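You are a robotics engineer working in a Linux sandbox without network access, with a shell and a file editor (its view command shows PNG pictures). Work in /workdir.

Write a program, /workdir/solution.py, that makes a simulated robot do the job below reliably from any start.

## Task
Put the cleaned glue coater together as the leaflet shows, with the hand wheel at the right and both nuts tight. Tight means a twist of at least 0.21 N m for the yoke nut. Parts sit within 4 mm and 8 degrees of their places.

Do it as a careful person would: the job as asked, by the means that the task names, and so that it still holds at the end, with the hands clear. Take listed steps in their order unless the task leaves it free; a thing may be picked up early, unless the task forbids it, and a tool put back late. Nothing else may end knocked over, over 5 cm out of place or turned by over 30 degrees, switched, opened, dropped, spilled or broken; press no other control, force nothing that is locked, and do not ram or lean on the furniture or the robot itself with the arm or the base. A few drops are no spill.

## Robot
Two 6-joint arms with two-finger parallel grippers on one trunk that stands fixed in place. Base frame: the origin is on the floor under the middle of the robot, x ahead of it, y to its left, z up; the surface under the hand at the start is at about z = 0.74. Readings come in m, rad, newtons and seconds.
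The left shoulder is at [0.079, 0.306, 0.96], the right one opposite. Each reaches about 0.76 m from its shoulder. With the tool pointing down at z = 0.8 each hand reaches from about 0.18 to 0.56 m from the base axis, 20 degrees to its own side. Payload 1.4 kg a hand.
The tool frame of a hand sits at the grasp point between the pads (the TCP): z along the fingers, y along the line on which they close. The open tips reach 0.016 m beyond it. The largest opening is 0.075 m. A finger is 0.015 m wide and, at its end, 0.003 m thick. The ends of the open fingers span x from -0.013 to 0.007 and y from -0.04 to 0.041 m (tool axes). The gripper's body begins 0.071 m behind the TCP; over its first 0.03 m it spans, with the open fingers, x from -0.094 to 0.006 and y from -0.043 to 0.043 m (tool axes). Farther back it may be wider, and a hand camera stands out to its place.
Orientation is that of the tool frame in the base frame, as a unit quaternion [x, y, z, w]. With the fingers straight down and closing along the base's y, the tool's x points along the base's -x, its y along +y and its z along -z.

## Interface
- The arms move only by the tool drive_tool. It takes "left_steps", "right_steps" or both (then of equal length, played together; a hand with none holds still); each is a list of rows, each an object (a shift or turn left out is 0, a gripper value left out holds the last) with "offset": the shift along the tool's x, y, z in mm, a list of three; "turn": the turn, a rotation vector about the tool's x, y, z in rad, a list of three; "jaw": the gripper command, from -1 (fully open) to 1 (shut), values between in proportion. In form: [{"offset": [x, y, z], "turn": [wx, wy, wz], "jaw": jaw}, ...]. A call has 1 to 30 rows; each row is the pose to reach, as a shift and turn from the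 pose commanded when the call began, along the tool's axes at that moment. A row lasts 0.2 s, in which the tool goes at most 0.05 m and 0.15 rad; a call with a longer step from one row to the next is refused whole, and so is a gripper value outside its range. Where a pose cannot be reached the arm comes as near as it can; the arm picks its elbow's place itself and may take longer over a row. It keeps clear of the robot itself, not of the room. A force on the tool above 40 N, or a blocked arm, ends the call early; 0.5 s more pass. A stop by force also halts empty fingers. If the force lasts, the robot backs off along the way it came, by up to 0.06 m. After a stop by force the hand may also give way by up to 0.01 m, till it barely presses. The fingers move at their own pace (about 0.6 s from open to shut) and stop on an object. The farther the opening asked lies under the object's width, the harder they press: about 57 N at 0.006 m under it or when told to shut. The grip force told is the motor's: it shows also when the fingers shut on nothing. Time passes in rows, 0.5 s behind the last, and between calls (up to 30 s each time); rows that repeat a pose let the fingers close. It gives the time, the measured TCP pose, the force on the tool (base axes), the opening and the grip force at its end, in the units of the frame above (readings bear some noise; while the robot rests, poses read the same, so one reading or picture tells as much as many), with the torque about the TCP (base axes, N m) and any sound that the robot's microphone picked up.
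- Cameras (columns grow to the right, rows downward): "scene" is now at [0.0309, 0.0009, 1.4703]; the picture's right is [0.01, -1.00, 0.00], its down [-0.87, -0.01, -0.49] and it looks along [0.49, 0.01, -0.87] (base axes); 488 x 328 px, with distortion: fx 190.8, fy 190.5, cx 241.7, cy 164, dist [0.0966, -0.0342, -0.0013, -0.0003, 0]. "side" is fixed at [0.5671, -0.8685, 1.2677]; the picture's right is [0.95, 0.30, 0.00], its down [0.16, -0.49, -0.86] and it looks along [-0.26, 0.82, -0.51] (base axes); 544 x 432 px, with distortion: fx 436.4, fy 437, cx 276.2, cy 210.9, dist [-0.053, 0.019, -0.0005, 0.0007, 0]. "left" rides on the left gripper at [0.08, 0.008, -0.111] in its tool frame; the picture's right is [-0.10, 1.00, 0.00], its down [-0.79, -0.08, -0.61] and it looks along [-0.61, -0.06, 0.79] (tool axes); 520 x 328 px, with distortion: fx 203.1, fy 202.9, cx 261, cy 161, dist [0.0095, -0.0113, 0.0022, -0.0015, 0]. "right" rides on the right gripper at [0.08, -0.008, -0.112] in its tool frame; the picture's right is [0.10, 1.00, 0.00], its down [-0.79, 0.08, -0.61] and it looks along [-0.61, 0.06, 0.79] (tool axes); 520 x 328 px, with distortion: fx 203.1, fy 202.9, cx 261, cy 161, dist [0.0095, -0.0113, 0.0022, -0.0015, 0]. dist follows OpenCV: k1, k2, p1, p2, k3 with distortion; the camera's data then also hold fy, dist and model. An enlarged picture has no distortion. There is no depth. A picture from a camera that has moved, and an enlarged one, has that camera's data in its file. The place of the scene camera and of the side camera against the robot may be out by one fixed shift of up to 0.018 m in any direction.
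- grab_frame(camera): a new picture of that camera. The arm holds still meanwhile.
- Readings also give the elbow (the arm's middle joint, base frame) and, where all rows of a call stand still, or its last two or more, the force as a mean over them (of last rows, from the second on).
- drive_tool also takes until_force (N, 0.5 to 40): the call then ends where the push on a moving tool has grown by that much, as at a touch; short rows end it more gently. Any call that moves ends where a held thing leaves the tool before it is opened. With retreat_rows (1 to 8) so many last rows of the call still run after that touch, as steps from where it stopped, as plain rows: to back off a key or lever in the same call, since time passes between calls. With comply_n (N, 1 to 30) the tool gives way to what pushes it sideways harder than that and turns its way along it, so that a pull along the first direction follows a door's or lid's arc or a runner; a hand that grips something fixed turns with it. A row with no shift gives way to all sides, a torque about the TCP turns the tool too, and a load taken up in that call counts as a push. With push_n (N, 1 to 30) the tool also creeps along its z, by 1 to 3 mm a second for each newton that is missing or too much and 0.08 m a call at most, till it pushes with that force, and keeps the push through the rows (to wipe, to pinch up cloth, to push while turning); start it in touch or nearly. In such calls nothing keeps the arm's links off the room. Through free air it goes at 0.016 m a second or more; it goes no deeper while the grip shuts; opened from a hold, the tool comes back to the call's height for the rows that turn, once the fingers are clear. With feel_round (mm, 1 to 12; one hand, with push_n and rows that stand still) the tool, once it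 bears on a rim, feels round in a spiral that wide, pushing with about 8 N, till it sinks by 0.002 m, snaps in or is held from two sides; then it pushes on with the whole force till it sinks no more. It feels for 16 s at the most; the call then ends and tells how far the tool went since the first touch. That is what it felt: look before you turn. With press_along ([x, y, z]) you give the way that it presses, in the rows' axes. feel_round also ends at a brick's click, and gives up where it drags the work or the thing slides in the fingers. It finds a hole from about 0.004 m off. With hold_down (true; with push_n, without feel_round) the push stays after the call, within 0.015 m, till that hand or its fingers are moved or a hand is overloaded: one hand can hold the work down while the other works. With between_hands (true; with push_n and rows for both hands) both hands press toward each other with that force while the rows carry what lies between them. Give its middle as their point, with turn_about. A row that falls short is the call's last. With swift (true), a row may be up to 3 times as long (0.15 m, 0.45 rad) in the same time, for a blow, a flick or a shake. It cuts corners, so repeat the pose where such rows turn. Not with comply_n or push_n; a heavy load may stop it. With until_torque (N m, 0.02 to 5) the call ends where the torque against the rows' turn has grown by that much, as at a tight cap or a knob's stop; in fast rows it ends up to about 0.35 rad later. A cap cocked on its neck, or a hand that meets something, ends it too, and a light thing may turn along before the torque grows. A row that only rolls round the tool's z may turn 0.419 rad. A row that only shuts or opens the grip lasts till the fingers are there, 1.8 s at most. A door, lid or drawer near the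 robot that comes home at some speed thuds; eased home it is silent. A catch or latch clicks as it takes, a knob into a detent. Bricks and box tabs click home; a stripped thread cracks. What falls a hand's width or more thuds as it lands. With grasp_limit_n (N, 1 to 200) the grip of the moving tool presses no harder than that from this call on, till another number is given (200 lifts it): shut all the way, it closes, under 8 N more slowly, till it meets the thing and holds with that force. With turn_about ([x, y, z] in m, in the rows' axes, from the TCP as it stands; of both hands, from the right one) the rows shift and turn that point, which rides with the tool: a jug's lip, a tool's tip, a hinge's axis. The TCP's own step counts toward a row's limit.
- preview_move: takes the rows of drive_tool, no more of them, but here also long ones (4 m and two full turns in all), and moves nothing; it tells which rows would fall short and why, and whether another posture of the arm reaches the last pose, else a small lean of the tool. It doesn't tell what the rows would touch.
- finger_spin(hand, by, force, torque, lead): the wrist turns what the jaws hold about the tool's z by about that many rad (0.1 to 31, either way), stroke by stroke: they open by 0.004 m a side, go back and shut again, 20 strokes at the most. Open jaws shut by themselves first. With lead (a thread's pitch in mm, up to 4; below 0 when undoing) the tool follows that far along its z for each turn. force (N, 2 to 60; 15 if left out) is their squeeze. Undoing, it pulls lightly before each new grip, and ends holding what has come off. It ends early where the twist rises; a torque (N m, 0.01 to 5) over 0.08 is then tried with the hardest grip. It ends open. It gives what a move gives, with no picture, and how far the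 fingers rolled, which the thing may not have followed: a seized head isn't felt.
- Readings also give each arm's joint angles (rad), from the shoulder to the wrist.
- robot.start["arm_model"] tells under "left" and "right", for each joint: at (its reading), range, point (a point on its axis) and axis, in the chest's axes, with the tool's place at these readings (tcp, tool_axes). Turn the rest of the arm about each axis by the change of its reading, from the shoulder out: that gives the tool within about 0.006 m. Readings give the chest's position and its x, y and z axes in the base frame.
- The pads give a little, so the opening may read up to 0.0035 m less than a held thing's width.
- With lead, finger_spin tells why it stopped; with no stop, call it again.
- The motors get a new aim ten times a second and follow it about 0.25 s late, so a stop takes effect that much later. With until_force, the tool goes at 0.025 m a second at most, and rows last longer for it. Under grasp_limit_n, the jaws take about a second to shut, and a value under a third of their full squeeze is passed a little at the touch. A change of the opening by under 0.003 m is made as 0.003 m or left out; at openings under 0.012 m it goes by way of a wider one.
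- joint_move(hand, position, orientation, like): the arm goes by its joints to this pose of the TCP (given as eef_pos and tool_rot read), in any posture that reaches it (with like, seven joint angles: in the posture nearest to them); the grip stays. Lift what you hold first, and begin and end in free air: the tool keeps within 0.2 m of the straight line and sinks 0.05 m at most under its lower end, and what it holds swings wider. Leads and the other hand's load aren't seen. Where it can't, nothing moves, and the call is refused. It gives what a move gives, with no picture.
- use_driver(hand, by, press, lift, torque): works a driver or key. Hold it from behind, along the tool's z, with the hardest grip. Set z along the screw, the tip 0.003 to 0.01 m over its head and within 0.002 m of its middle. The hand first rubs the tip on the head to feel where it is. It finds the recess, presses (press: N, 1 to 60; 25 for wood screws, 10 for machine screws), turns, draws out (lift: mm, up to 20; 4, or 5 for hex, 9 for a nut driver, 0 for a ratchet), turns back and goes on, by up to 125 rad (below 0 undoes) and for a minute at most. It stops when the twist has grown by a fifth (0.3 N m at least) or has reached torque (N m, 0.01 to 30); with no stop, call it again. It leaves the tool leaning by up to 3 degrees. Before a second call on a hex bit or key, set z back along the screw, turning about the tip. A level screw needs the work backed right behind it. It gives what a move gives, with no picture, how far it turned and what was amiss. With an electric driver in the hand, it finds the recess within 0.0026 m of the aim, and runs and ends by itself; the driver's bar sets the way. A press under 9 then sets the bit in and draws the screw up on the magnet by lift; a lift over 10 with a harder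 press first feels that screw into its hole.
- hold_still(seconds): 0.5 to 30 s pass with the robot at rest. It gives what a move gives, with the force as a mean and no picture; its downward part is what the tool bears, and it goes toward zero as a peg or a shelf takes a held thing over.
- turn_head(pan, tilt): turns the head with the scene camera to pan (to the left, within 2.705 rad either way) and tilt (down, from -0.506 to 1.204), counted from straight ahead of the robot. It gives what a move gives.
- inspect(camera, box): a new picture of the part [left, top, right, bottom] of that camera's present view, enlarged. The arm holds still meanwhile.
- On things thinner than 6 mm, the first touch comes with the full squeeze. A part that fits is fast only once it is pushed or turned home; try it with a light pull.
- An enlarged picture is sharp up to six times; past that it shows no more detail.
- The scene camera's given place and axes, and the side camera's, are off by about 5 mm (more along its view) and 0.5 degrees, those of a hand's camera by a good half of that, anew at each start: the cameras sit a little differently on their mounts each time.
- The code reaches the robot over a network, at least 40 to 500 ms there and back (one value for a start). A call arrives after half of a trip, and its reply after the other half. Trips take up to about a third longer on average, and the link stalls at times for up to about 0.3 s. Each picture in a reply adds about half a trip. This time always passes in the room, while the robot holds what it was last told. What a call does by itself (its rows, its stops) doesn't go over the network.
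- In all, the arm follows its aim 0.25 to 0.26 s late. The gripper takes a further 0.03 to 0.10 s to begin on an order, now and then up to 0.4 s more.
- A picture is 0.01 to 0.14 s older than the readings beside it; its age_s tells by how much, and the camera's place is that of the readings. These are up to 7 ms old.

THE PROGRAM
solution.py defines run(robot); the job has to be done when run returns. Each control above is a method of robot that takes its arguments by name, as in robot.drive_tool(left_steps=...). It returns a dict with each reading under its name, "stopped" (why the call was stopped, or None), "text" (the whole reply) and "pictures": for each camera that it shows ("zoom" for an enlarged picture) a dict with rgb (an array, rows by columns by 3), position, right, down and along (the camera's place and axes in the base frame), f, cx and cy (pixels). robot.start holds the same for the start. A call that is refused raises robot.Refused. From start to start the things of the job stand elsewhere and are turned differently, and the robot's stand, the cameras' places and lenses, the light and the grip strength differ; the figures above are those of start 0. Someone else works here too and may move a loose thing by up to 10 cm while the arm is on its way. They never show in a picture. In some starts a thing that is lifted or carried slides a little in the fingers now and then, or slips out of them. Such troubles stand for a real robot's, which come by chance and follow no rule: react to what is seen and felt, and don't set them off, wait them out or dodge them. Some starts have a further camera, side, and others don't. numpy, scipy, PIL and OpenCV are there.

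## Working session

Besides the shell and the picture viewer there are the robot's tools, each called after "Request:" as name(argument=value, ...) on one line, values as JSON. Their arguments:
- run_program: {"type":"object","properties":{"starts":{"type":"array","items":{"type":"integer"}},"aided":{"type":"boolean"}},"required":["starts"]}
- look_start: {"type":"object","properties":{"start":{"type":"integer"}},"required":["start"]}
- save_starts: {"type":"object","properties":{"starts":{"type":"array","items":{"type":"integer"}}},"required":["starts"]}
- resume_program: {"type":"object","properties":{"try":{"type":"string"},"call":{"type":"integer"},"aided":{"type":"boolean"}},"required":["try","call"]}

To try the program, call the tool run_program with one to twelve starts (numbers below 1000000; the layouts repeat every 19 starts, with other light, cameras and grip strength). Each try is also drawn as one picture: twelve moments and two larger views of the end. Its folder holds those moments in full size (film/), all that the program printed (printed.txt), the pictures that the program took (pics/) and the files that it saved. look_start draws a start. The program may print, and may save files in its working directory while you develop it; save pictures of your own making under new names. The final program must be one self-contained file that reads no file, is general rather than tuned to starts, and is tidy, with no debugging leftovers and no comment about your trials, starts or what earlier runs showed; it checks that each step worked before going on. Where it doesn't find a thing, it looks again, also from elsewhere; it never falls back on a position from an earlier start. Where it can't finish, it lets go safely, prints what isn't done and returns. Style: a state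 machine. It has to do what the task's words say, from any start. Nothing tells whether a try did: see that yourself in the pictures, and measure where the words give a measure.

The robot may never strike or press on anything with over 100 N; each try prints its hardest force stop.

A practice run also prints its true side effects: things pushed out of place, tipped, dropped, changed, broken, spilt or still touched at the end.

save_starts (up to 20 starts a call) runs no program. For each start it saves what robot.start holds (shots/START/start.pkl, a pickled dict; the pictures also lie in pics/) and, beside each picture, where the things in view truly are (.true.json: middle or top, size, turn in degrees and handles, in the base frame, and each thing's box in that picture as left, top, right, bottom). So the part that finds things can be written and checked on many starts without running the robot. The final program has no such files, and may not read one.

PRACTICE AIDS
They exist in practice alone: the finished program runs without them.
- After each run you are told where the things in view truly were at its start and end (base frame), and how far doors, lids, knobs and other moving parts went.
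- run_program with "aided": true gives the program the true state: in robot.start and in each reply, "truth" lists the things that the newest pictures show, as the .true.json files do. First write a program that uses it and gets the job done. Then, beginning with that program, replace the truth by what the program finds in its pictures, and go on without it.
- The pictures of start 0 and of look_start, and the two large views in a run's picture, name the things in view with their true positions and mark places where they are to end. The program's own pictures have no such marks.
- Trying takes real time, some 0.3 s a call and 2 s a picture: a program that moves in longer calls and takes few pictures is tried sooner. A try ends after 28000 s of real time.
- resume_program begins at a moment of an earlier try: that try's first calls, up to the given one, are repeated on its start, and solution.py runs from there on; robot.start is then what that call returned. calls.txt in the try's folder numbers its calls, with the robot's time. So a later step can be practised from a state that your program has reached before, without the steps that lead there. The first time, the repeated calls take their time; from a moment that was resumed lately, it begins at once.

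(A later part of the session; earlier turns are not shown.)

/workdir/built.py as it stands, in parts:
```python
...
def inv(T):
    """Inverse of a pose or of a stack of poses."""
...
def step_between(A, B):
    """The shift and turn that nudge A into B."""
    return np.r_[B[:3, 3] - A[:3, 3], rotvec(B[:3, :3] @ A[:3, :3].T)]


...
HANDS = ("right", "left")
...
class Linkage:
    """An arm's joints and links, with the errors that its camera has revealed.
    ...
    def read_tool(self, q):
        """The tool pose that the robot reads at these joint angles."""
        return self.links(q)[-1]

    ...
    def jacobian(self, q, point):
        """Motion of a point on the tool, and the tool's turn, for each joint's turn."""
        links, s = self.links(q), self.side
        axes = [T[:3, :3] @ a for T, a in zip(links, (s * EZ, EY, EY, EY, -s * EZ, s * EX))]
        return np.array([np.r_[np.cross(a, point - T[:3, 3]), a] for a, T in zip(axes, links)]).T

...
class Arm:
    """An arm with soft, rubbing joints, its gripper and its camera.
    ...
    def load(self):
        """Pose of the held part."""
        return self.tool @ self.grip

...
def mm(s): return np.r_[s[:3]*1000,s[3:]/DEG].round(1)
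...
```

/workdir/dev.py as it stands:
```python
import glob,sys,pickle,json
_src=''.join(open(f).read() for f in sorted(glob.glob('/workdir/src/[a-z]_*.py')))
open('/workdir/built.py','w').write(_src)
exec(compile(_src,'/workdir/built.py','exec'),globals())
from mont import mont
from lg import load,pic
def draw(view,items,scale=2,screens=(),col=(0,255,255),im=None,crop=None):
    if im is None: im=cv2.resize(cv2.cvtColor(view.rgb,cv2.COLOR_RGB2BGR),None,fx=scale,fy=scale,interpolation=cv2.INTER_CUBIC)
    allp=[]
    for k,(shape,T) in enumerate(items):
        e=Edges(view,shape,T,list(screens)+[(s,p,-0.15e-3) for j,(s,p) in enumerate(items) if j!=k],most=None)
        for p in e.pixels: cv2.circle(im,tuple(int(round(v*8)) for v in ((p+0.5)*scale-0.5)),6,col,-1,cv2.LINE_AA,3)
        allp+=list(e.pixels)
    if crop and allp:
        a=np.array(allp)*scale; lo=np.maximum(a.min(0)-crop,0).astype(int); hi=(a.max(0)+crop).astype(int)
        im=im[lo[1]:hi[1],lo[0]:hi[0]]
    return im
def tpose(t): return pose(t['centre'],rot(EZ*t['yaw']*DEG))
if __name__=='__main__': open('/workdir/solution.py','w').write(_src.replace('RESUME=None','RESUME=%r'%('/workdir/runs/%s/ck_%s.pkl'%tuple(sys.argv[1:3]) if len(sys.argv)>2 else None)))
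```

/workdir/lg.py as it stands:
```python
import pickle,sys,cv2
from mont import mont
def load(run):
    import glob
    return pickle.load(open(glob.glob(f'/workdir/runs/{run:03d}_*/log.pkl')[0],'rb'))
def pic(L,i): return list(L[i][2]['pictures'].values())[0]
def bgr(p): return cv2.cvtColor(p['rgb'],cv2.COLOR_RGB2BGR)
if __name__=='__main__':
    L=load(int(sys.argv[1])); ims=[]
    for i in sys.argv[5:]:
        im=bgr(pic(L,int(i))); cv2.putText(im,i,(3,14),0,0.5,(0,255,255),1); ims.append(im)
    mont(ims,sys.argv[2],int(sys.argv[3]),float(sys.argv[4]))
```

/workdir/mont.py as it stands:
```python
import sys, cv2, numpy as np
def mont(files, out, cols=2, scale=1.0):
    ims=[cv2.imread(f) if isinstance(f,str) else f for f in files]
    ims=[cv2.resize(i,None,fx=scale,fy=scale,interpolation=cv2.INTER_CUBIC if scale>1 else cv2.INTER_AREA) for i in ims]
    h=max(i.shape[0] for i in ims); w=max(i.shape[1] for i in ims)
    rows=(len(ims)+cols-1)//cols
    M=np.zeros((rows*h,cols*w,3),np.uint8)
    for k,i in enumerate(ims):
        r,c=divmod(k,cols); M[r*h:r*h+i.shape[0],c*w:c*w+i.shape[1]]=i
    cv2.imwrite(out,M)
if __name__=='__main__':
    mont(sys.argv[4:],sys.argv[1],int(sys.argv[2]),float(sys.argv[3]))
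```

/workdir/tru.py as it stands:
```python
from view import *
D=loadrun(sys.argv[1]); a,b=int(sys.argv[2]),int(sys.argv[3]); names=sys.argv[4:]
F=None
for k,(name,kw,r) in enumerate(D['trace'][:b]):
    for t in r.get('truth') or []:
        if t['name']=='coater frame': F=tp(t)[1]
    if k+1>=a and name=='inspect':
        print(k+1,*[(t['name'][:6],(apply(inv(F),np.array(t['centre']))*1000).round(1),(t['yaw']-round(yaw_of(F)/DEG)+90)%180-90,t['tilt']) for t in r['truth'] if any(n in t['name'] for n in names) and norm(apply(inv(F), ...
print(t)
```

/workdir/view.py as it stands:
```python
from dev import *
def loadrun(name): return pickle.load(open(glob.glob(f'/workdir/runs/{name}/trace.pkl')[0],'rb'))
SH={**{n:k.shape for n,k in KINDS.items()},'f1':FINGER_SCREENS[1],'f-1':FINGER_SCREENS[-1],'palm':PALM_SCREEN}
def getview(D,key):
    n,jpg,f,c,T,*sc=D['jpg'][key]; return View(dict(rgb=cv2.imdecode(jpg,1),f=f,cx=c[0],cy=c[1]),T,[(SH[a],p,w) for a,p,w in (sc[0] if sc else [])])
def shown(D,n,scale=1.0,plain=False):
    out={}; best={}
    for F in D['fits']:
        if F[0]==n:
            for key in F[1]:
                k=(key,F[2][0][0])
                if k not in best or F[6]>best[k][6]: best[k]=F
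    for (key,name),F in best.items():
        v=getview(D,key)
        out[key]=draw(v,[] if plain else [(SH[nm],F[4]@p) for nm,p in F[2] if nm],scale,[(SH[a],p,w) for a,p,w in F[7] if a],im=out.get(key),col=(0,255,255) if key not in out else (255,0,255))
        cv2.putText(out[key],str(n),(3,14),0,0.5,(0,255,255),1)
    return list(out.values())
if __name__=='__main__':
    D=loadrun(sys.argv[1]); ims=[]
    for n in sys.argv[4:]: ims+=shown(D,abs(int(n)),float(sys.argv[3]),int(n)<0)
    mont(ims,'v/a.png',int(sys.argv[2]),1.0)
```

View /workdir/v/a.png

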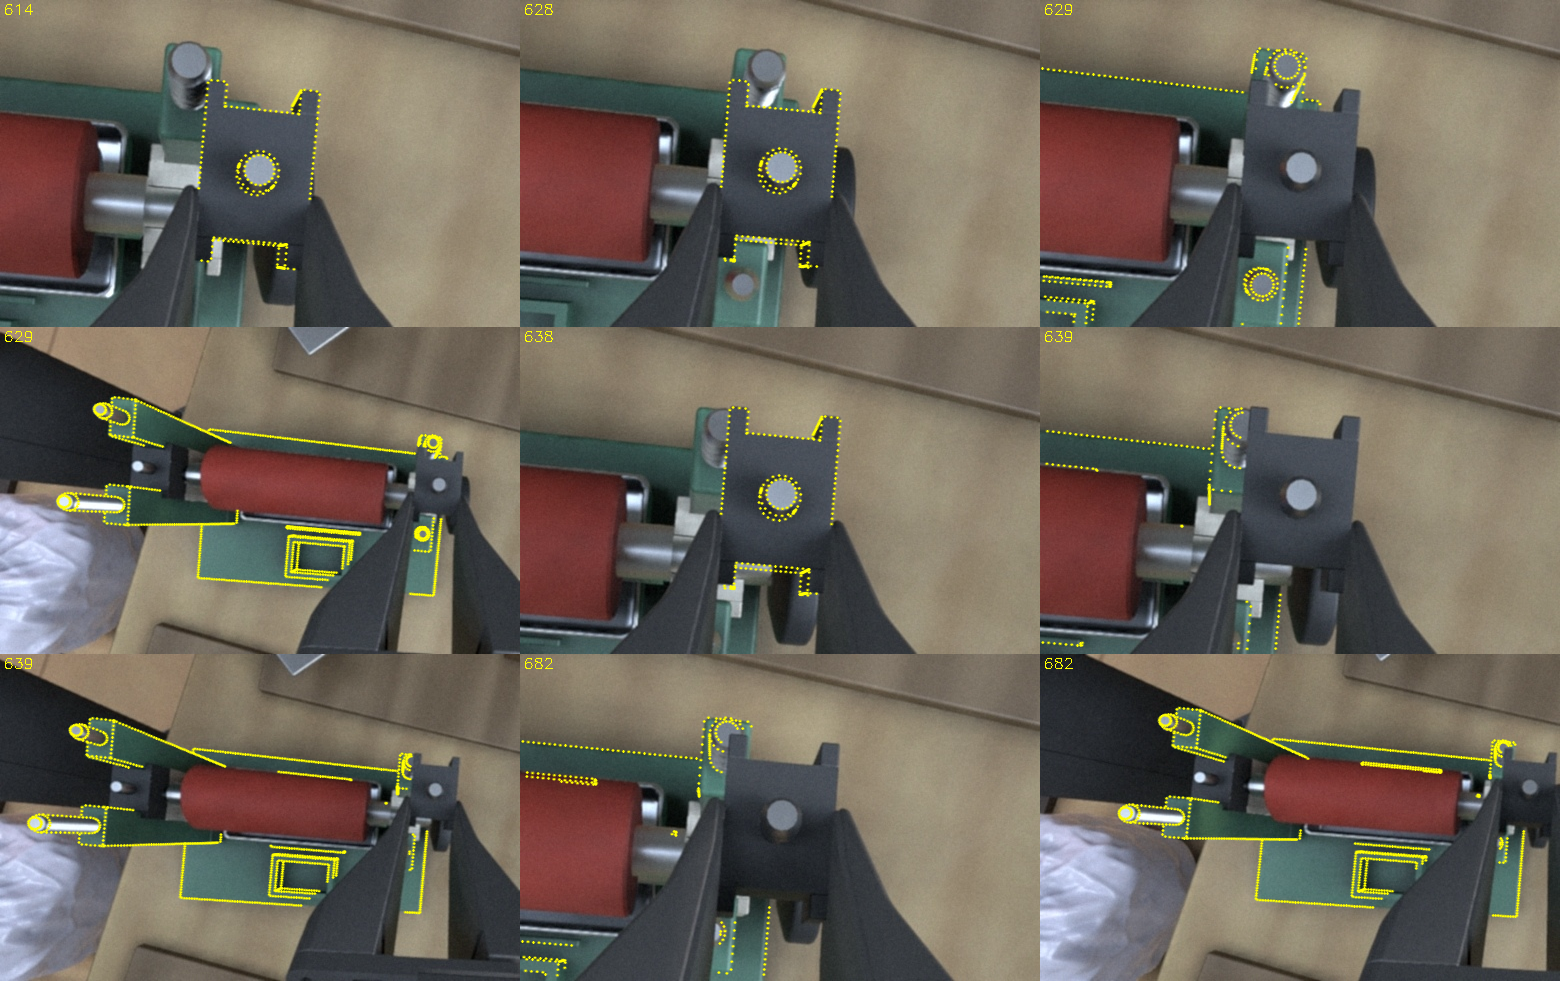

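```bash
cd /workdir && cat > drift.py <<'E'
from dev import *
run=sys.argv[1]; hand=sys.argv[2]
d=pickle.load(open(f'/workdir/runs/{run}/trace.pkl','rb')); L=Linkage(hand)
jm=[k for k,t in enumerate(d['trace']) if t[0]=='joint_move' and t[1]['hand']==hand]; print('joint moves',jm)
rows=[]
for n,h,q0,path,aim,q,lag,held,y,free,push in d['follow']:
    if h==hand and free and aim is not None: rows.append((n,q,aim-q-y,np.sign(path[-1]-(path[-2] if len(path)>1 else q0)),lag))
for n,q,r,w,lag in rows:
    if q[2]<float(sys.argv[3]):
        T=L.read_tool(q); print(n,q.round(2),(r*1000).round(),w, 'tool',mm(step_between(T,L.read_tool(q+r-Arm.LAG.mean(0)-w*(Arm.LAG[1]-Arm.LAG[0])/2))))
E
python3 drift.py 030_start6 right 0.95 | awk 'NR%2==1' | head -70
```

```text
joint moves [0, 1732]
189 [0.43 1.08 0.59 1.31 1.04 1.81] [ 1. 24. -4.  1. 18.  8.] [ 0.  1. -1.  1. -1.  0.] tool [ 2.2 -2.3 -8.6 -1.7 -0.3 -0.6]
193 [0.42 1.07 0.63 1.3  1.04 1.81] [  7. -20. -13.   5.   2.  10.] [ 1.  1. -1.  1.  1.  1.] tool [ 1.   2.2 21.7  1.6 -2.1  0.1]
198 [0.42 1.11 0.68 1.2  1.04 1.81] [  9.  20.   2. -13.   2.  -6.] [ 1.  1. -1. -1.  1. -1.] tool [-4.3  0.8 -4.1  0.1  1.3 -0. ]
200 [0.43 1.09 0.71 1.18 1.04 1.81] [  8. -22. -15.  16.  17.   2.] [ 1. -1.  1.  1.  1. -1.] tool [ 4.3  2.2  8.6  0.3 -1.1 -0.6]
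213 [0.37 1.09 0.81 1.13 1.02 1.74] [ -5. -28.  -7.  10. -16.  -6.] [-1. -1. -1.  1. -1. -1.] tool [-1.   0.9  3.1  0.2  0.  -0.1]
372 [0.48 0.82 0.95 1.04 1.36 1.03] [ -5.  21.  -9.   9. -18.  10.] [ 0.  1. -1. -1. -1.  0.] tool [-4.5 -4.  -3.2 -0.4  1.8 -0.7]
559 [0.38 1.11 0.57 1.31 0.95 1.75] [  7.   5.  83. -45.  -8.   5.] [ 1.  1.  1. -1. -1.  1.] tool [ -4.7  -2.2 -12.7  -0.8   1.1   0.2]
564 [0.37 1.11 0.58 1.28 0.91 1.75] [  7. -50.  88. -47.   7.  -7.] [ 1. -1.  1. -1. -1. -1.] tool [-3.2 -3.6 -7.  -1.3  0.3 -0.4]
569 [0.38 1.08 0.71 1.17 0.95 1.75] [ 10.  14.  47. -19.  27.  -8.] [ 1.  1. -1.  1.  1. -1.] tool [ -5.   -2.  -15.5  -1.3   1.1  -0.1]
571 [0.38 1.09 0.71 1.17 0.95 1.75] [  9. -14.  71. -40.  11.  11.] [ 1.  1.  1. -1.  1.  1.] tool [-4.8 -0.4  1.   0.   0.1  0.1]
593 [0.38 1.08 0.78 1.12 0.93 1.75] [  6. -41.  54. -30.  26.  -8.] [ 1. -1.  1. -1.  1. -1.] tool [-2.6 -2.9 -1.8 -0.8  0.  -0.3]
595 [0.38 1.08 0.78 1.13 0.93 1.75] [ -2. -48.  56. -35.   8.   0.] [ 1. -1.  1. -1. -1.  1.] tool [ 0.6 -6.9  0.2 -1.  -1.1 -0.2]
615 [0.38 1.08 0.75 1.14 0.94 1.76] [ -0. -53.  75. -42.  26.  -4.] [ 1. -1.  1. -1.  1.  1.] tool [-2.3 -6.3 -1.4 -0.7 -0.7  0.1]
617 [0.38 1.07 0.78 1.12 0.94 1.76] [ -0. -39.  51. -22.   9.  -5.] [ 1. -1.  1. -1. -1. -1.] tool [-0.9 -6.8 -3.4 -1.4  0.4 -0.9]
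629 [0.37 1.15 0.59 1.26 0.93 1.75] [-11.   5.  58. -22.  25. -11.] [-1.  1. -1.  1.  1. -1.] tool [ -3.   -4.8 -13.6  -1.2   1.   -0.3]
631 [0.37 1.15 0.59 1.25 0.93 1.76] [ -1. -44.  80. -39.   7.  -5.] [ 1. -1.  1. -1. -1. -1.] tool [-1.3 -7.3 -7.9 -1.4  0.7 -0.9]
672 [0.37 1.08 0.67 1.23 0.87 1.76] [ -2.  -6.  82. -43.  27.   9.] [ 0.  1.  1.  1. -1.  0.] tool [  2.1  -4.4 -10.5  -1.9  -1.   -0.9]
676 [0.37 1.08 0.64 1.24 0.87 1.77] [  4. -42.  96. -53.  -7.   7.] [ 1. -1.  1. -1. -1.  1.] tool [ -4.4  -3.9 -11.5  -0.7   0.9  -0.1]
682 [0.37 1.08 0.66 1.2  0.84 1.77] [ -2. -47.  88. -51.  -8.   8.] [ 1. -1.  1. -1. -1.  1.] tool [-1.7 -6.  -6.9 -0.5  0.4 -0.4]
719 [0.35 1.01 0.83 1.09 0.85 1.75] [ -4. -46.  77. -50. -10.  12.] [ 1. -1.  1. -1. -1.  1.] tool [-0.9 -6.7 -4.  -0.2  0.1 -0.7]
721 [0.35 1.   0.84 1.08 0.85 1.76] [ -4. -54.  75. -47.  11.  10.] [ 1. -1.  1. -1.  1.  1.] tool [-1.1 -6.3  1.2  0.2 -0.3 -0.6]
753 [0.36 1.03 0.91 0.98 0.87 1.77] [  7. -45.  53. -29.   8.  -6.] [ 1. -1.  1. -1. -1. -1.] tool [-2.4 -3.1 -0.8 -1.1 -0.3 -0.5]
755 [0.36 1.03 0.93 0.98 0.87 1.77] [ -3. -16.  39. -15.   8.  -6.] [ 1. -1.  1.  1. -1. -1.] tool [  3.3  -6.6 -11.3  -1.2  -0.1  -1. ]
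777 [0.36 1.02 0.92 0.98 0.86 1.77] [ -3. -47.  65. -36.  25.  -4.] [ 1. -1.  1. -1.  1.  1.] tool [-2.  -7.2 -1.9 -0.7 -0.6 -0.1]
779 [0.36 1.01 0.94 0.97 0.86 1.77] [ -3. -38.  46. -25.  10.  -4.] [ 1. -1.  1. -1. -1.  1.] tool [-0.1 -7.6 -2.9 -1.2 -0.8 -0.2]
791 [0.35 1.18 0.63 1.21 0.79 1.76] [ 10.  -5.  83. -48.  -8.  12.] [ 1.  1.  1. -1. -1.  1.] tool [-5.6 -0.4 -7.4 -0.6  0.7  0.1]
793 [0.35 1.18 0.63 1.21 0.79 1.76] [  0. -57.  81. -51.  29.  -3.] [ 1. -1.  1. -1.  1. -1.] tool [ 0.1 -5.3 -1.1 -0.9 -0.3 -0.8]
804 [0.36 1.02 0.93 0.98 0.85 1.77] [  7. -37.  44. -24.  30.   0.] [ 1. -1.  1. -1.  1.  1.] tool [-3.3 -2.5 -2.5 -1.  -0.5  0.3]
806 [0.36 1.02 0.93 0.98 0.86 1.77] [ -2.   5.  44. -24.   9.  -1.] [-1.  1.  1. -1. -1.  1.] tool [-4.6 -1.  -4.7 -1.2 -0.5  0.5]
887 [0.35 1.   0.81 1.15 0.87 1.78] [ -3.  15.  46. -23.  28.  10.] [ 0.  1.  1.  1. -1.  0.] tool [  3.8  -4.8 -12.1  -2.1  -0.7  -1.1]
891 [0.36 1.01 0.78 1.16 0.87 1.8 ] [  1. -34.  75. -43.  10.   6.] [ 1. -1.  1. -1.  1.  1.] tool [-3.8 -4.2 -9.4 -0.3  0.9 -0.1]
897 [0.36 1.02 0.91 1.01 0.87 1.79] [  5.   5.  66. -40. -10.  -8.] [ 1.  1.  1. -1. -1. -1.] tool [-4.7 -2.9 -7.5 -0.4  0.8 -0.2]
899 [0.36 1.02 0.93 1.   0.87 1.8 ] [  6. -17.  51. -31.   7.  -9.] [ 1. -1.  1. -1. -1.  1.] tool [ -4.7  -4.1 -14.4  -1.5   0.2   0.6]
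921 [0.36 1.03 0.91 1.01 0.86 1.8 ] [  7. -41.  49. -28.  30.   6.] [ 1. -1.  1. -1.  1.  1.] tool [-2.8 -2.8 -1.4 -0.9 -0.5 -0. ]
923 [0.36 1.03 0.91 1.01 0.86 1.8 ] [ -5. -43.  49. -17.  12. -10.] [ 1. -1.  1. -1.  1. -1.] tool [-1.5 -7.3  1.7 -0.2  0.5 -0.7]
945 [0.36 1.04 0.89 1.03 0.86 1.79] [  8. -47.  62. -34.  30.   6.] [ 1. -1.  1. -1.  1.  1.] tool [-4.3 -2.8 -2.  -1.  -0.4  0. ]
947 [0.36 1.04 0.89 1.03 0.86 1.78] [ -5. -50.  61. -43.  13.  -5.] [ 1. -1.  1. -1.  1. -1.] tool [ 1.  -6.3  2.6  0.1 -0.3 -0.9]
959 [0.35 1.22 0.55 1.27 0.8  1.77] [  8. -59.  88. -49.  11.   7.] [-1.  1. -1.  1. -1. -1.] tool [-4.6  4.5 10.4 -0.7 -1.8 -0.1]
962 [0.35 1.22 0.56 1.27 0.8  1.77] [ -5. -56.  82. -48.  11.  -7.] [ 1. -1.  1. -1. -1.  1.] tool [ 1.1 -8.7 -2.5 -1.1 -1.2 -0.1]
970 [0.36 1.05 0.86 1.04 0.85 1.75] [  6. -39.  61. -31.  -8.  -7.] [ 1. -1.  1. -1. -1. -1.] tool [-4.8 -2.5 -3.9 -0.5  0.7 -0.2]
972 [0.36 1.05 0.86 1.05 0.85 1.77] [ -6. -20.  59. -39.   9.  -6.] [ 1.  1.  1. -1. -1. -1.] tool [ 2.8 -8.5  4.3 -0.9 -1.1 -1.2]
984 [0.36 1.1  0.74 1.14 0.85 1.77] [  5.   6.  51. -28.  -7.   6.] [-1.  1. -1.  1.  1. -1.] tool [-8.3  5.5 -7.8  0.6  1.7  0.1]
987 [0.36 1.11 0.72 1.16 0.85 1.77] [  4.   6.  67. -45.  12.   6.] [ 1.  1.  1. -1.  1.  1.] tool [-2.9 -2.7 -7.9 -0.2  0.5 -0. ]
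996 [0.36 1.06 0.84 1.06 0.86 1.76] [  6.  10.  58. -22.  29.  -9.] [ 1.  1.  1.  1.  1. -1.] tool [-1.3 -2.8 -9.7 -1.  -0.1 -0.3]
998 [0.36 1.06 0.84 1.05 0.86 1.77] [ -5.  11.  57. -24.  11. -12.] [ 1.  1.  1.  1.  1. -1.] tool [ 1.4 -6.1 -7.3  0.   0.  -0.6]
1049 [0.37 1.09 0.63 1.26 0.87 1.74] [ -3.  -6.  79. -43.  25.   9.] [ 0.  1.  1.  1. -1.  0.] tool [ 3.3 -4.5 -9.7 -1.8 -1.1 -0.9]
1053 [0.36 1.09 0.66 1.22 0.85 1.75] [  3. -57.  89. -49.  -8.  11.] [ 1. -1.  1. -1. -1.  1.] tool [-3.3 -3.9 -1.9 -0.4  0.2 -0.3]
1058 [0.37 1.08 0.81 1.1  0.86 1.76] [  9. -49.  60. -19.  31.  11.] [ 1. -1.  1.  1.  1.  1.] tool [-1.6 -1.4  0.3 -0.7 -1.  -0.1]
1060 [0.37 1.08 0.81 1.08 0.87 1.76] [ -5. -47.  60. -36.  -9. -16.] [ 1. -1.  1. -1. -1. -1.] tool [ 0.1 -6.9  0.7 -0.2 -0.4 -0.5]
1112 [0.36 1.1  0.63 1.26 0.86 1.73] [ -1.  -9.  87. -45.  27.   3.] [ 0.  1.  1.  1. -1.  0.] tool [  1.6  -4.3 -10.6  -2.   -1.2  -0.5]
1116 [0.35 1.11 0.62 1.26 0.86 1.73] [  5. -44.  79. -40.  10.  -7.] [ 1. -1.  1. -1. -1.  1.] tool [-3.7 -4.8 -8.6 -1.4 -0.2  0.4]
1122 [0.36 1.12 0.56 1.29 0.86 1.73] [  6. -48.  77. -50.  11.   5.] [ 1. -1.  1. -1.  1.  1.] tool [-2.6 -0.8 -1.9  0.1 -0.2  0.2]
1124 [0.36 1.14 0.55 1.31 0.86 1.73] [ -2.  -8.  95. -41.  11.   5.] [ 1. -1.  1. -1.  1.  1.] tool [ -5.1  -6.9 -27.8  -1.2   3.4  -0.3]
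1129 [0.36 1.09 0.77 1.11 0.86 1.74] [ -2. -46.  64. -23.  10.  -7.] [ 1. -1.  1.  1.  1. -1.] tool [ 1.  -4.7  0.6  0.3 -0.4 -0.7]
1131 [0.36 1.09 0.77 1.11 0.86 1.74] [ -2. -44.  60. -23.  10.  -7.] [ 1. -1.  1. -1.  1. -1.] tool [-2.5 -6.  -0.2 -0.2  0.9 -0.7]
1277 [ 0.79  0.88  0.92  1.39  1.33 -1.  ] [ -2. -39.  71. -49.   2.   2.] [-1. -1.  1. -1. -1. -1.] tool [-3.7 -3.7 -5.5 -0.9 -0.3 -0.4]
1279 [ 0.79  0.88  0.93  1.38  1.33 -1.  ] [ -2. -43.  67. -38.   2.   2.] [-1. -1.  1. -1. -1. -1.] tool [-4.6 -4.7 -2.7 -1.  -0.2 -0.4]
1359 [ 0.78  0.89  0.9   1.41  1.33 -1.01] [ 12.  -6.  62. -40.   4.  11.] [ 1. -1.  1. -1. -1.  1.] tool [ -4.5  -5.5 -17.   -2.2   0.8   0.3]
1361 [ 0.78  0.89  0.9   1.41  1.33 -1.01] [  3.  -6.  62. -44.   4.   2.] [ 1. -1.  1. -1.  1.  1.] tool [ -3.8  -4.5 -17.2  -0.9   1.6   0.2]
1391 [0.37 1.05 0.81 1.08 0.86 1.79] [-10.   7.  57. -39. -10.   7.] [-1.  1.  1. -1. -1.  1.] tool [-2.5 -2.9 -6.6 -0.3  0.3 -0.1]
1393 [0.38 1.05 0.81 1.07 0.86 1.79] [  5. -40.  56. -27. -13.  -5.] [ 1. -1.  1. -1. -1. -1.] tool [-3.9 -2.5 -1.1 -0.2  0.7 -0.3]
1399 [0.38 1.08 0.75 1.11 0.85 1.8 ] [  5. -52.  74. -39.   4.   4.] [ 1. -1.  1. -1. -1.  1.] tool [-3.5 -4.1 -2.1 -0.9 -0.4 -0. ]
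1405 [0.38 1.09 0.73 1.14 0.84 1.79] [-12. -55.  76. -42.  -7. -11.] [-1. -1.  1. -1. -1. -1.] tool [-2.6 -4.6  0.6 -0.3 -0.1 -0.3]
1407 [0.38 1.08 0.74 1.13 0.84 1.79] [ -3. -52.  71. -35.  28. -14.] [ 1. -1.  1. -1.  1. -1.] tool [-0.9 -7.8 -1.3 -0.9 -0.2 -0.6]
1413 [0.39 1.08 0.74 1.13 0.85 1.79] [ -4. -51.  77. -43.   9. -10.] [-1. -1.  1. -1. -1. -1.] tool [-4.4 -2.5 -4.1 -1.2 -0.2 -0.1]
1419 [0.38 1.08 0.74 1.13 0.85 1.79] [-11. -41.  61. -36.  27. -13.] [-1. -1.  1. -1.  1. -1.] tool [-1.2 -4.6 -3.9 -0.9 -0.1 -0.3]
1421 [0.38 1.08 0.73 1.14 0.85 1.79] [ -4. -22.  71. -35.  10.  -4.] [-1. -1.  1. -1.  1.  1.] tool [ -8.1  -0.9 -14.5  -0.5   1.4   0.8]
1427 [0.38 1.07 0.76 1.13 0.85 1.8 ] [ -4. -49.  69. -40.   7.   6.] [-1. -1.  1. -1. -1.  1.] tool [-3.9 -2.1 -2.7 -1.1 -0.6  0.1]
1464 [0.4  1.09 0.69 1.19 0.97 1.79] [  0.  -4.  79. -44.  28.   2.] [ 1.  1.  1. -1.  1.  1.] tool [-2.4 -6.4 -8.6 -1.1  0.1 -0.1]
```

```bash
cd /workdir && cat > drift.py <<'E'
from dev import *
for p in sorted(glob.glob('/workdir/runs/030*/trace.pkl')):
  d=pickle.load(open(p,'rb')); out=[]
  stops=[k+1 for k,t in enumerate(d['trace']) if t[2].get('stopped')]
  for hand in HANDS:
    L=Linkage(hand); jm=[k+1 for k,t in enumerate(d['trace']) if t[0]=='joint_move' and t[1]['hand']==hand]
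    cuts=sorted(set([0]+stops+[9999]))
    for a,b in zip(cuts,cuts[1:]):
        A=[];y_=[]
        for n,h,q0,path,aim,q,lag,held,y,free,push in d['follow']:
            if h==hand and free and aim is not None and a<=n<b and len(path)>3:
                w=np.sign(path[-1]-path[-3]); ok=np.abs(path[-1]-path[-3])>3e-3
                r=aim-q-y-Arm.LAG.mean(0)-w*(Arm.LAG[1]-Arm.LAG[0])/2
                Ji=np.linalg.inv(L.jacobian(q,np.array([0.4,0,0.85])))
                A+=list(Ji[ok]/0.006); y_+=list(r[ok]/0.006)
        if len(A)>40:
            A=np.array(A); P=np.diag(np.r_[[0.02]*3,[0.05]*3]**-2.); x=np.linalg.solve(A.T@A+P,A.T@np.array(y_))
            own=any(a<=j<=a+3 for j in jm) or a==0
            out.append(f'   {hand:5} from {a:4} {"own  " if own else "OTHER"} n={len(A):4} {mm(x)}')
  print(p.split('/')[3]); print('\n'.join(out))
E
OMP_NUM_THREADS=1 python3 drift.py
```

```text
030_start0
   right from  122 OTHER n=  80 [-0.8 -3.9 -3.9 -0.6 -0.2  0.3]
   right from  460 OTHER n= 177 [-0.4 -1.3 -3.5 -0.5  0.1 -0.2]
   left  from  122 own   n=  76 [-0.8 -0.4 -0.  -0.   0.   0. ]
   left  from  460 own   n= 136 [ 0.9 -0.2  3.2 -0.1 -0.3  0.1]
030_start1
   right from  170 own   n= 226 [-0.4  0.8  2.2  0.2 -0.2  0.1]
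   left  from  170 OTHER n= 258 [ 2.5 -4.6  9.1 -0.4 -0.7  0.2]
030_start18
   right from    0 own   n= 308 [ 0.3  0.7  2.4  0.2 -0.2  0. ]
   left  from    0 own   n= 198 [ 0.6  0.   1.5  0.  -0.3 -0. ]
030_start21
   right from   80 OTHER n=  86 [ 3.7 -5.  -2.7 -0.6 -0.2 -0.5]
   right from  451 OTHER n=  83 [ 1.5  3.7  4.2  0.6  0.4 -0.8]
   right from  667 own   n= 188 [-0.1  0.1  1.5  0.1 -0.2  0. ]
   left  from   80 own   n= 100 [-0.2  0.2  0.6  0.  -0.  -0.1]
   left  from  667 OTHER n= 124 [ 3.3 -2.5  7.4 -0.3 -0.5  0.3]
030_start26
   right from  100 OTHER n= 226 [ 7.3 -2.7  0.3  0.  -0.9 -0.3]
   left  from  100 own   n= 333 [ 0.3  0.4  0.   0.  -0.1  0.2]
030_start27
   right from    0 own   n= 489 [ 1.8 -1.   2.2 -0.  -0.3 -0.1]
   left  from    0 own   n= 150 [ 0.4 -0.9  2.9 -0.3 -0.2  0.1]
030_start3
   right from    0 own   n= 224 [-0.3  0.5  1.7  0.3 -0.1  0.1]
   left  from    0 own   n= 334 [-0.4  0.2  0.9 -0.  -0.1  0. ]
030_start31
   right from    0 own   n= 205 [-0.2  0.2  2.3  0.1 -0.2  0. ]
   left  from    0 own   n= 181 [ 0.1  0.3  1.  -0.  -0.1  0.1]
   left  from  820 OTHER n= 161 [ 1.6  3.3  2.2  0.3 -0.5  0.2]
030_start32
   right from    0 own   n= 547 [ 0.8  0.9  1.5  0.1 -0.2  0. ]
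   left  from    0 own   n= 138 [ 0.4 -0.4  2.3 -0.2 -0.2  0. ]
030_start6
   right from    0 own   n= 126 [-0.1  0.2  0.4 -0.  -0.1 -0. ]
   right from  383 OTHER n= 459 [-3.3 -3.9 -5.6 -0.7  0.1 -0. ]
   right from 1732 own   n=  84 [ 0.2 -0.8 -1.  -0.4 -0.2 -0.1]
   left  from    0 own   n=  54 [-1.2 -0.3  0.2 -0.1  0.2 -0. ]
   left  from  383 own   n=  84 [ 0.8  0.4  1.6 -0.  -0.4 -0. ]
   left  from 1732 OTHER n=  44 [-0.3  0.2  3.4 -0.1 -0.5 -0.2]
030_start9
   right from    0 own   n= 297 [ 0.7  0.3  1.2  0.1 -0.3  0. ]
   left  from    0 own   n= 216 [ 0.6  0.6  1.4 -0.  -0.2  0. ]
```

```bash
cd /workdir && cat > att.sh <<'E'
for d in runs/$1_start*; do printf "%-3s" ${d##*start}; awk '/ PLAN /{p=substr($3,1,4)} /STATE FIT/{n=0;s="";f=1} f&&/  stir/{s=s"s"} f&&/  catch/{s=s"c"} f&&/STATE (CHECK|RECOVER)/{printf " %s:%s%s",p,s,($0~/RECOVER/?"!":""); f=0} /NOT SEATED/{printf "(NS)"} END{print ""}' $d/notes.txt; done
E
bash att.sh 030; grep -n -B12 -A3 "TROUBLE" runs/030_start32/notes.txt | grep -v candidate | cut -c1-190 | sed -n 14,70p
```

```text
0   trou:c lowe:s lowe:s stee:s midd:s midd:s rubb:s uppe:s uppe:s slee:s slee:s yoke:s nut:s nut:s feed:s
1   trou:c lowe:s lowe:s stee:s(NS) stee:s midd:s midd:s rubb:sscs uppe:s uppe:s slee:s slee:s yoke:s nut:s
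18  trou:cc lowe:sc lowe:s stee:s midd:s midd:s rubb:ssc uppe:s uppe:s slee:s slee:ss yoke:s nut:s nut:s feed:s
21  trou:c lowe:s lowe:s stee:ssc midd:s midd:! midd:s rubb:ssc uppe:sc uppe:! uppe:s slee:s slee:s yoke:s nut:s nut:s feed:sc
26  trou:c lowe:s lowe:sc stee:ssc midd:s midd:s rubb:ssc uppe:scs uppe:s slee:s slee:s yoke:s nut:s nut:sscs feed:s
27  trou:c lowe:s lowe:s stee:s midd:sc midd:s rubb:ssc uppe:scscscsc uppe:scs slee:s slee:s yoke:s nut:s nut:s feed:s
3   trou:c lowe:s lowe:s stee:s midd:s midd:s(NS) midd:s rubb:ssc(NS) rubb:sscsscsscsscss! rubb:s uppe:s uppe:scs slee:s slee:s yoke:s
31  trou:c lowe:s lowe:s stee:s midd:s midd:s(NS) midd:sc rubb:s(NS) rubb:ssc uppe:s uppe:s slee:s slee:s yoke:s nut:s nut:!
32  trou:c lowe:s lowe:s stee:s midd:s midd:s rubb:ss uppe:sc uppe:s slee:ssc slee:s yoke:s nut:s nut:s feed:s
35 
6   trou:c lowe:s lowe:s stee:ss midd:s midd:s rubb:ssc uppe:scsc uppe:scscsc! uppe:! uppe:scscscs! uppe:! uppe:scscscscsc! uppe:sc! uppe:sc! uppe:s slee:sscsscssc slee:! slee:! slee:s yoke:s nut:s nut:!
9   trou:c lowe:s lowe:sc stee:s midd:s midd:s rubb:s uppe:s uppe:s slee:ss slee:s yoke:s nut:s
338-506 STATE RECOVER
339-508 STATE CHOOSE
340-508 STATE SEARCH
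--
544-852 STATE CHECK
545-855 frame 0.67 [ 2.8  1.4 -1.4  0.4 -1.  -0.6]
546-859 frame 0.74 [-1.4 -0.9 -1.5 -0.3  0.3 -0.3]
547-859 CHECK nut 0.61 2050.11 [ 0.2 -1.2  7.5  0.1  0.1 -9. ] 0.37
548-860    TRUE yoke nut [ 78.  23. 139.] -42.0 0
549-860    TRUE yoke nut [-78. -22. 147.] 140.0 0
550-860 STATE CHOOSE
551-860 STATE SCREW
552-860 STROKES 1 13 40.42
553-864 frame 0.73 [-0.1  2.6 -1.4 -0.2  0.2 -0.5]
554-864 nut 0.48 6.88
555-868   turn 12 0.14 6.88 [ 0.6 -5.7  2.6 -0.4  0.3  0.6]
556:871 TROUBLE something is in the left arm's way
557-871 STATE RECOVER
558-873 STATE CHOOSE
559-873 STATE SEARCH
--
647-1062   turn 4 0.02 -0.04 [-0.8  1.4  1.4  0.   0.1  1.4]
648-1063   turn 6 -0.07 -0.04 [-1.1  1.6  1.6 -0.   0.   1.1]
649-1064   turn 8 0.09 -0.04 [-1.3  0.9  1.2 -0.1  0.2  1.6]
650-1065   turn 9 0.08 -0.04 [-1.6  1.3  1.2 -0.1  0.3  1.5]
651-1068 frame 0.71 [-0.7  0.6 -0.   0.  -0.   0.1]
652-1068 nut 0.6 -0.11
653-1071   turn 2 -0.04 -0.11 [ 0.1  0.6  2.4  0.1 -0.4  1. ]
654-1072   turn 4 -0.05 -0.11 [-0.5  0.9  2.4 -0.2 -0.2  1.1]
655-1073   turn 6 0.04 -0.11 [-0.7  0.6  2.  -0.4  0.1  1.4]
656-1074   turn 8 0.2 -0.11 [-1.2  1.2  2.3 -0.4  0.1  2.1]
657-1075   turn 9 0.28 -0.11 [-1.1  1.3  2.3 -0.3  0.4  2.4]
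658-1076 TEXT right hand out of reach, approached as far as the arm can: row 1 (row 1: the arm can't take that pose from this posture; short by 0.0 m and 0.052 rad)
659:1076 TROUBLE the right arm was stopped: out of reach
660-1076 STATE RECOVER
661-1079 STATE CHOOSE
662-1079 STATE SEARCH
```

```bash
cd /workdir && awk '/PLAN rubber/{f=1} f{print} /PLAN upper/{exit}' runs/030_start3/notes.txt | grep -v "    at" | cut -c1-150 | head -90
```

```text
384 PLAN rubber roller 1 left 40.0 -1.63 11.44 11.36
384 STATE TAKE
387 take rubber roller 0.63 [ 0.5  5.5  2.4  1.  -0.1 -0. ]
390   settled [ 0.9 -0.3  0.1 -0.   0.1 -0. ]
391   gap 39.2 40.0
393 grip 0.62 629.62 [-0.6 -0.3  0.9 -0.   4.3  0.2]
393 STATE FIT
396 grip 0.68 645.83 [ 0.3  0.2  0.5 -0.  -1.2 -0.1]
397 frame 0.61 [ 0.2  0.2 -0.5  0.2  0.  -0.4]
399   descend [-0.192  0.11   6.615]
400 grip 0.66 635.23 [-0.2  0.2 -1.3 -0.2 -0.9 -0.1]
401 frame 0.67 [-0.  -0.8  0.2  0.   0.   0.2]
403   stir [0. 0.] [0.303 0.061 4.135] [ 0.465 -1.686  0.043]
411 grip 0.64 624.81 [-0.1  0.  -0.2 -0.1 -0.1  0. ]
412 frame 0.72 [ 1.1  0.6  1.  -0.1 -0.   0.1]
415   stir [-0.516 -0.473] [-0.267 -0.207  3.508] [-0.506 -0.707 -0.908]
423 grip 0.63 620.68 [-0.1  0.1  0.2  0.   0.1 -0. ]
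424 frame 0.72 [ 0.1 -0.2 -0.   0.  -0.  -0. ]
429   catch [-3.  0.] [0. 3.] [-1.627 -1.238 -5.965]
431 grip 0.61 573.09 [ 0.1  0.1 -0.4 -0.1  0.1  0.3]
432 frame 0.7 [-0.7 -0.4 -0.4  0.   0.1 -0.1]
432   depth [-0.355 -0.935 -5.138] [ 0.2 -0.6 -0.1]
435 STATE CHECK
438 frame 0.66 [-0.3 -0.  -0.9  0.1  0.2 -0.2]
441 frame 0.59 [ 0.8 -0.2 -2.8  0.2 -0.6  0.1]
441 CHECK rubber roller 0.59 2077.04 [ 4.4  0.   1.5 -0.5  0.9 -0.5] 1.28
445 frame 0.66 [-0.2 -1.  -0.8  0.1  0.  -0. ]
445 CHECK rubber roller 0.53 2674.52 [-0.2 -0.   1.4 -2.6  1.  -0.4] 1.26
445 NOT SEATED
446    TRUE rubber roller [ 2.  1. 85.] 0.0 30
446 STATE CHOOSE
446 PLAN rubber roller 1 left 40.0 -1.63 6.92 11.36
446 STATE TAKE
449 frame 0.68 [ 0.1 -0.4 -0.8  0.   0.2 -0.1]
449 take rubber roller 0.62 [ 0.2 -0.   0.  -1.1  0.2  0.1]
451   settled [-0.4  0.1  0.3  0.   0.2  0.1]
452   gap 39.2 40.0
454 grip 0.65 624.53 [ 0.3 -0.1  1.8 -0.   3.5  0. ]
454 STATE FIT
456 grip 0.66 632.94 [-0.1  0.   0.2 -0.  -0.  -0. ]
457 frame 0.65 [ 0.6 -0.   1.5 -0.1 -0.4 -0.2]
461   descend [ 0.275 -0.358 10.441]
462 grip 0.6 627.16 [-0.2  0.1 -1.  -0.  -0.8 -0.1]
463 frame 0.66 [ 0.7  0.9 -0.9  0.2  0.1  0.1]
467   stir [0. 0.] [ 0.255 -0.903  3.127] [ 0.106 -1.209  1.149]
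475 grip 0.59 631.09 [-1.3  0.3 -0.1 -0.  -1.  -0.1]
476 frame 0.68 [-1.1 -1.2  0.8  0.1  0.  -0.1]
478   stir [-0.516 -0.473] [-0.248  0.14   2.774] [-0.522 -1.17  -0.487]
486 grip 0.58 647.27 [-0.1  0.1  0.  -0.  -0.7 -0.2]
487 frame 0.71 [ 0.7  0.   0.2 -0.1  0.   0.1]
493   catch [ 3. -0.] [-0. -3.] [-4.398 -1.214 -2.775]
495 grip 0.62 613.83 [-0.  -0.  -0.  -0.  -0.3 -0.1]
496 frame 0.7 [-0.4  0.5 -0.6  0.2  0.   0. ]
496   depth [-4.583 -1.301 -1.195] [-1.5  0.1 -0.3]
498 grip 0.61 634.23 [ 0.  -0.1 -0.2  0.  -0.1  0.1]
499 frame 0.67 [-0.2 -0.1 -0.4 -0.   0.1 -0.1]
504   stir [ 0.738 -0.962] [ 0.46  -1.099  2.521] [ 0.419 -0.991  1.432]
512 grip 0.56 643.1 [ 0.   0.1 -0.  -0.  -0.2  0. ]
513 frame 0.72 [-0.  -0.9  1.  -0.1 -0.  -0. ]
518   stir [-1.379  0.244] [-0.703  0.754  3.501] [-1.873 -1.257  0.513]
526 grip 0.57 643.76 [-0.  -0.   0.  -0.  -0.2 -0. ]
527 frame 0.74 [ 0.3  0.1  0.1 -0.   0.   0. ]
533   catch [-3.  0.] [0. 3.] [-1.969 -0.812 -0.769]
535 grip 0.59 642.21 [ 0.   0.   0.1 -0.  -0.1  0. ]
536 frame 0.69 [ 0.   0.5 -0.8  0.   0.   0.1]
541   stir [-0.445 -1.656] [-0.932 -2.164  3.988] [-0.772 -2.002  0.619]
549 grip 0.58 644.21 [ 0.   0.1 -0.2 -0.  -0.2  0. ]
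550 frame 0.73 [ 0.3  0.1  0.6  0.  -0.   0. ]
555   stir [-0.853  1.644] [-2.335  0.491  2.286] [-3.064 -0.848 -0.059]
563 grip 0.6 641.17 [ 0.1  0.1 -0.  -0.  -0.  -0.1]
564 frame 0.72 [-0.2 -0.4  0.  -0.  -0.  -0.1]
569   catch [ 3. -0.] [-0. -3.] [-3.313 -1.661 -3.589]
571 grip 0.6 613.0 [ 0.  -0.1  0.1  0.  -0.1  0.2]
572 frame 0.7 [ 0.3  0.9 -0.5  0.1 -0.  -0. ]
572   depth [-3.748 -0.755 -2.479] [-0.8 -0.3 -0.1]
574 grip 0.58 650.42 [-0.   0.   0.1 -0.  -1.7 -0.2]
575 frame 0.72 [-0.2 -1.   0.7 -0.1  0.1  0.1]
578   stir [-1.941 -0.801] [-1.966 -0.756  3.889] [-1.908 -0.794  0.274]
586 grip 0.6 645.34 [ 0.1 -0.1 -0.4 -0.  -0.2  0. ]
587 frame 0.69 [-0.2  0.2 -0.3  0.  -0.  -0.1]
591   stir [0.939 2.005] [1.176 1.014 3.811] [-0.081 -1.103 -0.151]
599 grip 0.57 642.9 [-0.1  0.1  0.2 -0.  -0.4 -0.1]
600 frame 0.73 [-0.4 -0.6  0.  -0.   0.  -0.1]
607   catch [-3.  0.] [0. 3.] [-0.402 -0.867 -0.887]
609 grip 0.54 650.38 [-0.2 -0.1  0.7  0.  -0.6  0.1]
610 frame 0.7 [ 0.2  0.2  0.5 -0.1 -0.1 -0.1]
612   stir [-2.097  1.217] [-1.616  1.568  3.147] [-2.738 -1.042 -0.768]
620 grip 0.57 644.92 [ 0.1 -0.   0.  -0.   0.1 -0.1]
621 frame 0.74 [ 0.4  0.  -0.1  0.1  0.   0.1]
626   stir [2.465 0.541] [2.988 0.906 2.811] [ 1.022 -0.592 -1.4  ]
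```

```bash
cd /workdir && python3 tru.py 030_start3 396 660 "rubber roller" | awk 'NR%2==1' | head -40; python3 tru.py 030_start3 430 445 "middle bearing" | head; for s in 1 31 3; do grep -B4 -A3 "NOT SEATED" runs/030_start$s/notes.txt | grep -E "CHECK |TRUE|NOT" | cut -c1-120; done
```

```text
396 ('rubber', array([  2.8,   2.9, 167. ]), 1.0, 28)
400 ('rubber', array([ 3.9,  2.1, 98. ]), -1.0, 28)
411 ('rubber', array([-0. ,  1.4, 97. ]), 0.0, 28)
423 ('rubber', array([ -0.4,  -2.7, 100. ]), 0.0, 28)
431 ('rubber', array([ 2.1,  0.8, 86. ]), 0.0, 28)
437 ('rubber', array([ 2.1,  0.8, 85. ]), 0.0, 30)
440 ('rubber', array([ 2.1,  0.8, 85. ]), 0.0, 30)
444 ('rubber', array([ 2.1,  0.8, 85. ]), 0.0, 30)
448 ('rubber', array([ 2.1,  0.8, 85. ]), 0.0, 30)
454 ('rubber', array([  2.1,   0.8, 180. ]), -1.0, 29)
457 ('rubber', array([  2.1,   0.8, 167. ]), 0.0, 36)
463 ('rubber', array([  0.8,   2.6, 102. ]), 0.0, 37)
476 ('rubber', array([-0.2,  2.4, 96. ]), 0.0, 37)
487 ('rubber', array([-1.2,  2.3, 95. ]), 0.0, 37)
496 ('rubber', array([-1.7, -0.9, 87. ]), -1.0, 37)
499 ('rubber', array([-0.7, -0.7, 95. ]), 0.0, 37)
513 ('rubber', array([ 2. ,  1.7, 93. ]), 0.0, 37)
527 ('rubber', array([-0.2,  2.4, 93. ]), 0.0, 37)
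536 ('rubber', array([ 1.1,  0.6, 96. ]), 0.0, 37)
550 ('rubber', array([-0. ,  1.4, 94. ]), 0.0, 37)
564 ('rubber', array([-0.2,  2.4, 98. ]), 0.0, 37)
572 ('rubber', array([-1.8,  0.1, 85. ]), 0.0, 37)
575 ('rubber', array([ 0.7,  3.6, 94. ]), 0.0, 36)
587 ('rubber', array([-2. ,  1.1, 94. ]), 0.0, 37)
600 ('rubber', array([-0.2,  2.4, 96. ]), 0.0, 36)
610 ('rubber', array([ 3.3, -0.1, 96. ]), 0.0, 37)
621 ('rubber', array([-2.3,  3.1, 97. ]), 0.0, 37)
639
646
648
650
652
654
656
658
{'name': 'yoke nut', 'centre': [0.759, -0.305, 0.748], 'size': [0.03, 0.03, 0.016], 'yaw': -104.0, 'tilt': 0, 'foot_top_z': [0.74, 0.756]}
431 ('middle', array([78.2, -0.3, 65. ]), 0.0, 0) ('middle', array([-77.9,   1.2,  65. ]), 0.0, 0)
432 ('middle', array([78.2, -0.3, 65. ]), 0.0, 0) ('middle', array([-77.9,   1.2,  65. ]), 0.0, 0)
437 ('middle', array([78.2, -0.3, 65. ]), 0.0, 0) ('middle', array([-77.9,   1.2,  65. ]), 0.0, 0)
438 ('middle', array([78.2, -0.3, 65. ]), 0.0, 0) ('middle', array([-77.9,   1.2,  65. ]), 0.0, 0)
440 ('middle', array([78.2, -0.3, 65. ]), 0.0, 0) ('middle', array([-77.9,   1.2,  65. ]), 0.0, 0)
441 ('middle', array([78.2, -0.3, 65. ]), 0.0, 0) ('middle', array([-77.9,   1.2,  65. ]), 0.0, 0)
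444 ('middle', array([78.2, -0.3, 65. ]), 0.0, 0) ('middle', array([-77.9,   1.2,  65. ]), 0.0, 0)
445 ('middle', array([78.2, -0.3, 65. ]), 0.0, 0) ('middle', array([-77.9,   1.2,  65. ]), 0.0, 0)
{'name': 'yoke nut', 'centre': [0.759, -0.305, 0.748], 'size': [0.03, 0.03, 0.016], 'yaw': -104.0, 'tilt': 0, 'foot_top_z': [0.74, 0.756]}
280 CHECK steel roller 0.59 2349.72 [-2.7  0.7  4.2  2.2  2.2 -0. ] 3.26
283 CHECK steel roller 0.6 3824.7 [-2.3  0.5  4.1  0.3  1.9 -0.2] 3.0
283 NOT SEATED
284    TRUE steel roller [ 9.  1. 46.] 0.0 20
332 CHECK middle bearing 0.66 2102.85 [ 0.1 -0.5  4.6 -0.1 -1.8  0.2] 2.03
335 CHECK middle bearing 0.55 3424.16 [-0.1 -0.5  4.6  0.1 -1.6  0.4] 2.05
335 NOT SEATED
336    TRUE middle bearing [-78.   0.  69.] -180.0 2
336    TRUE middle bearing [79.  0. 65.] 0.0 0
421 CHECK rubber roller 0.6 1992.03 [-3.7 -0.  -0.1  2.4  0.1  0.6] 1.08
424 CHECK rubber roller 0.61 2688.93 [-3.7 -0.2  0.  -0.5 -0.2 -0.1] 1.1
424 NOT SEATED
425    TRUE rubber roller [-1.  0. 85.] -180.0 30
343 CHECK middle bearing 0.72 2257.35 [-0.  -0.2  4.8 -0.8  1.1  0. ] 2.11
347 CHECK middle bearing 0.7 2772.21 [ 0.  -0.2  4.8 -0.8  1.2  0. ] 2.09
347 NOT SEATED
348    TRUE middle bearing [78. -0. 69.] -180.0 1
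348    TRUE middle bearing [-79.   1.  65.] 0.0 0
441 CHECK rubber roller 0.59 2077.04 [ 4.4  0.   1.5 -0.5  0.9 -0.5] 1.28
445 CHECK rubber roller 0.53 2674.52 [-0.2 -0.   1.4 -2.6  1.  -0.4] 1.26
445 NOT SEATED
446    TRUE rubber roller [ 2.  1. 85.] 0.0 30
```

```bash
cd /workdir && python3 view.py 030_start3 3 1.0 411 441 445 -486 -549
```

```text
(no output)
```

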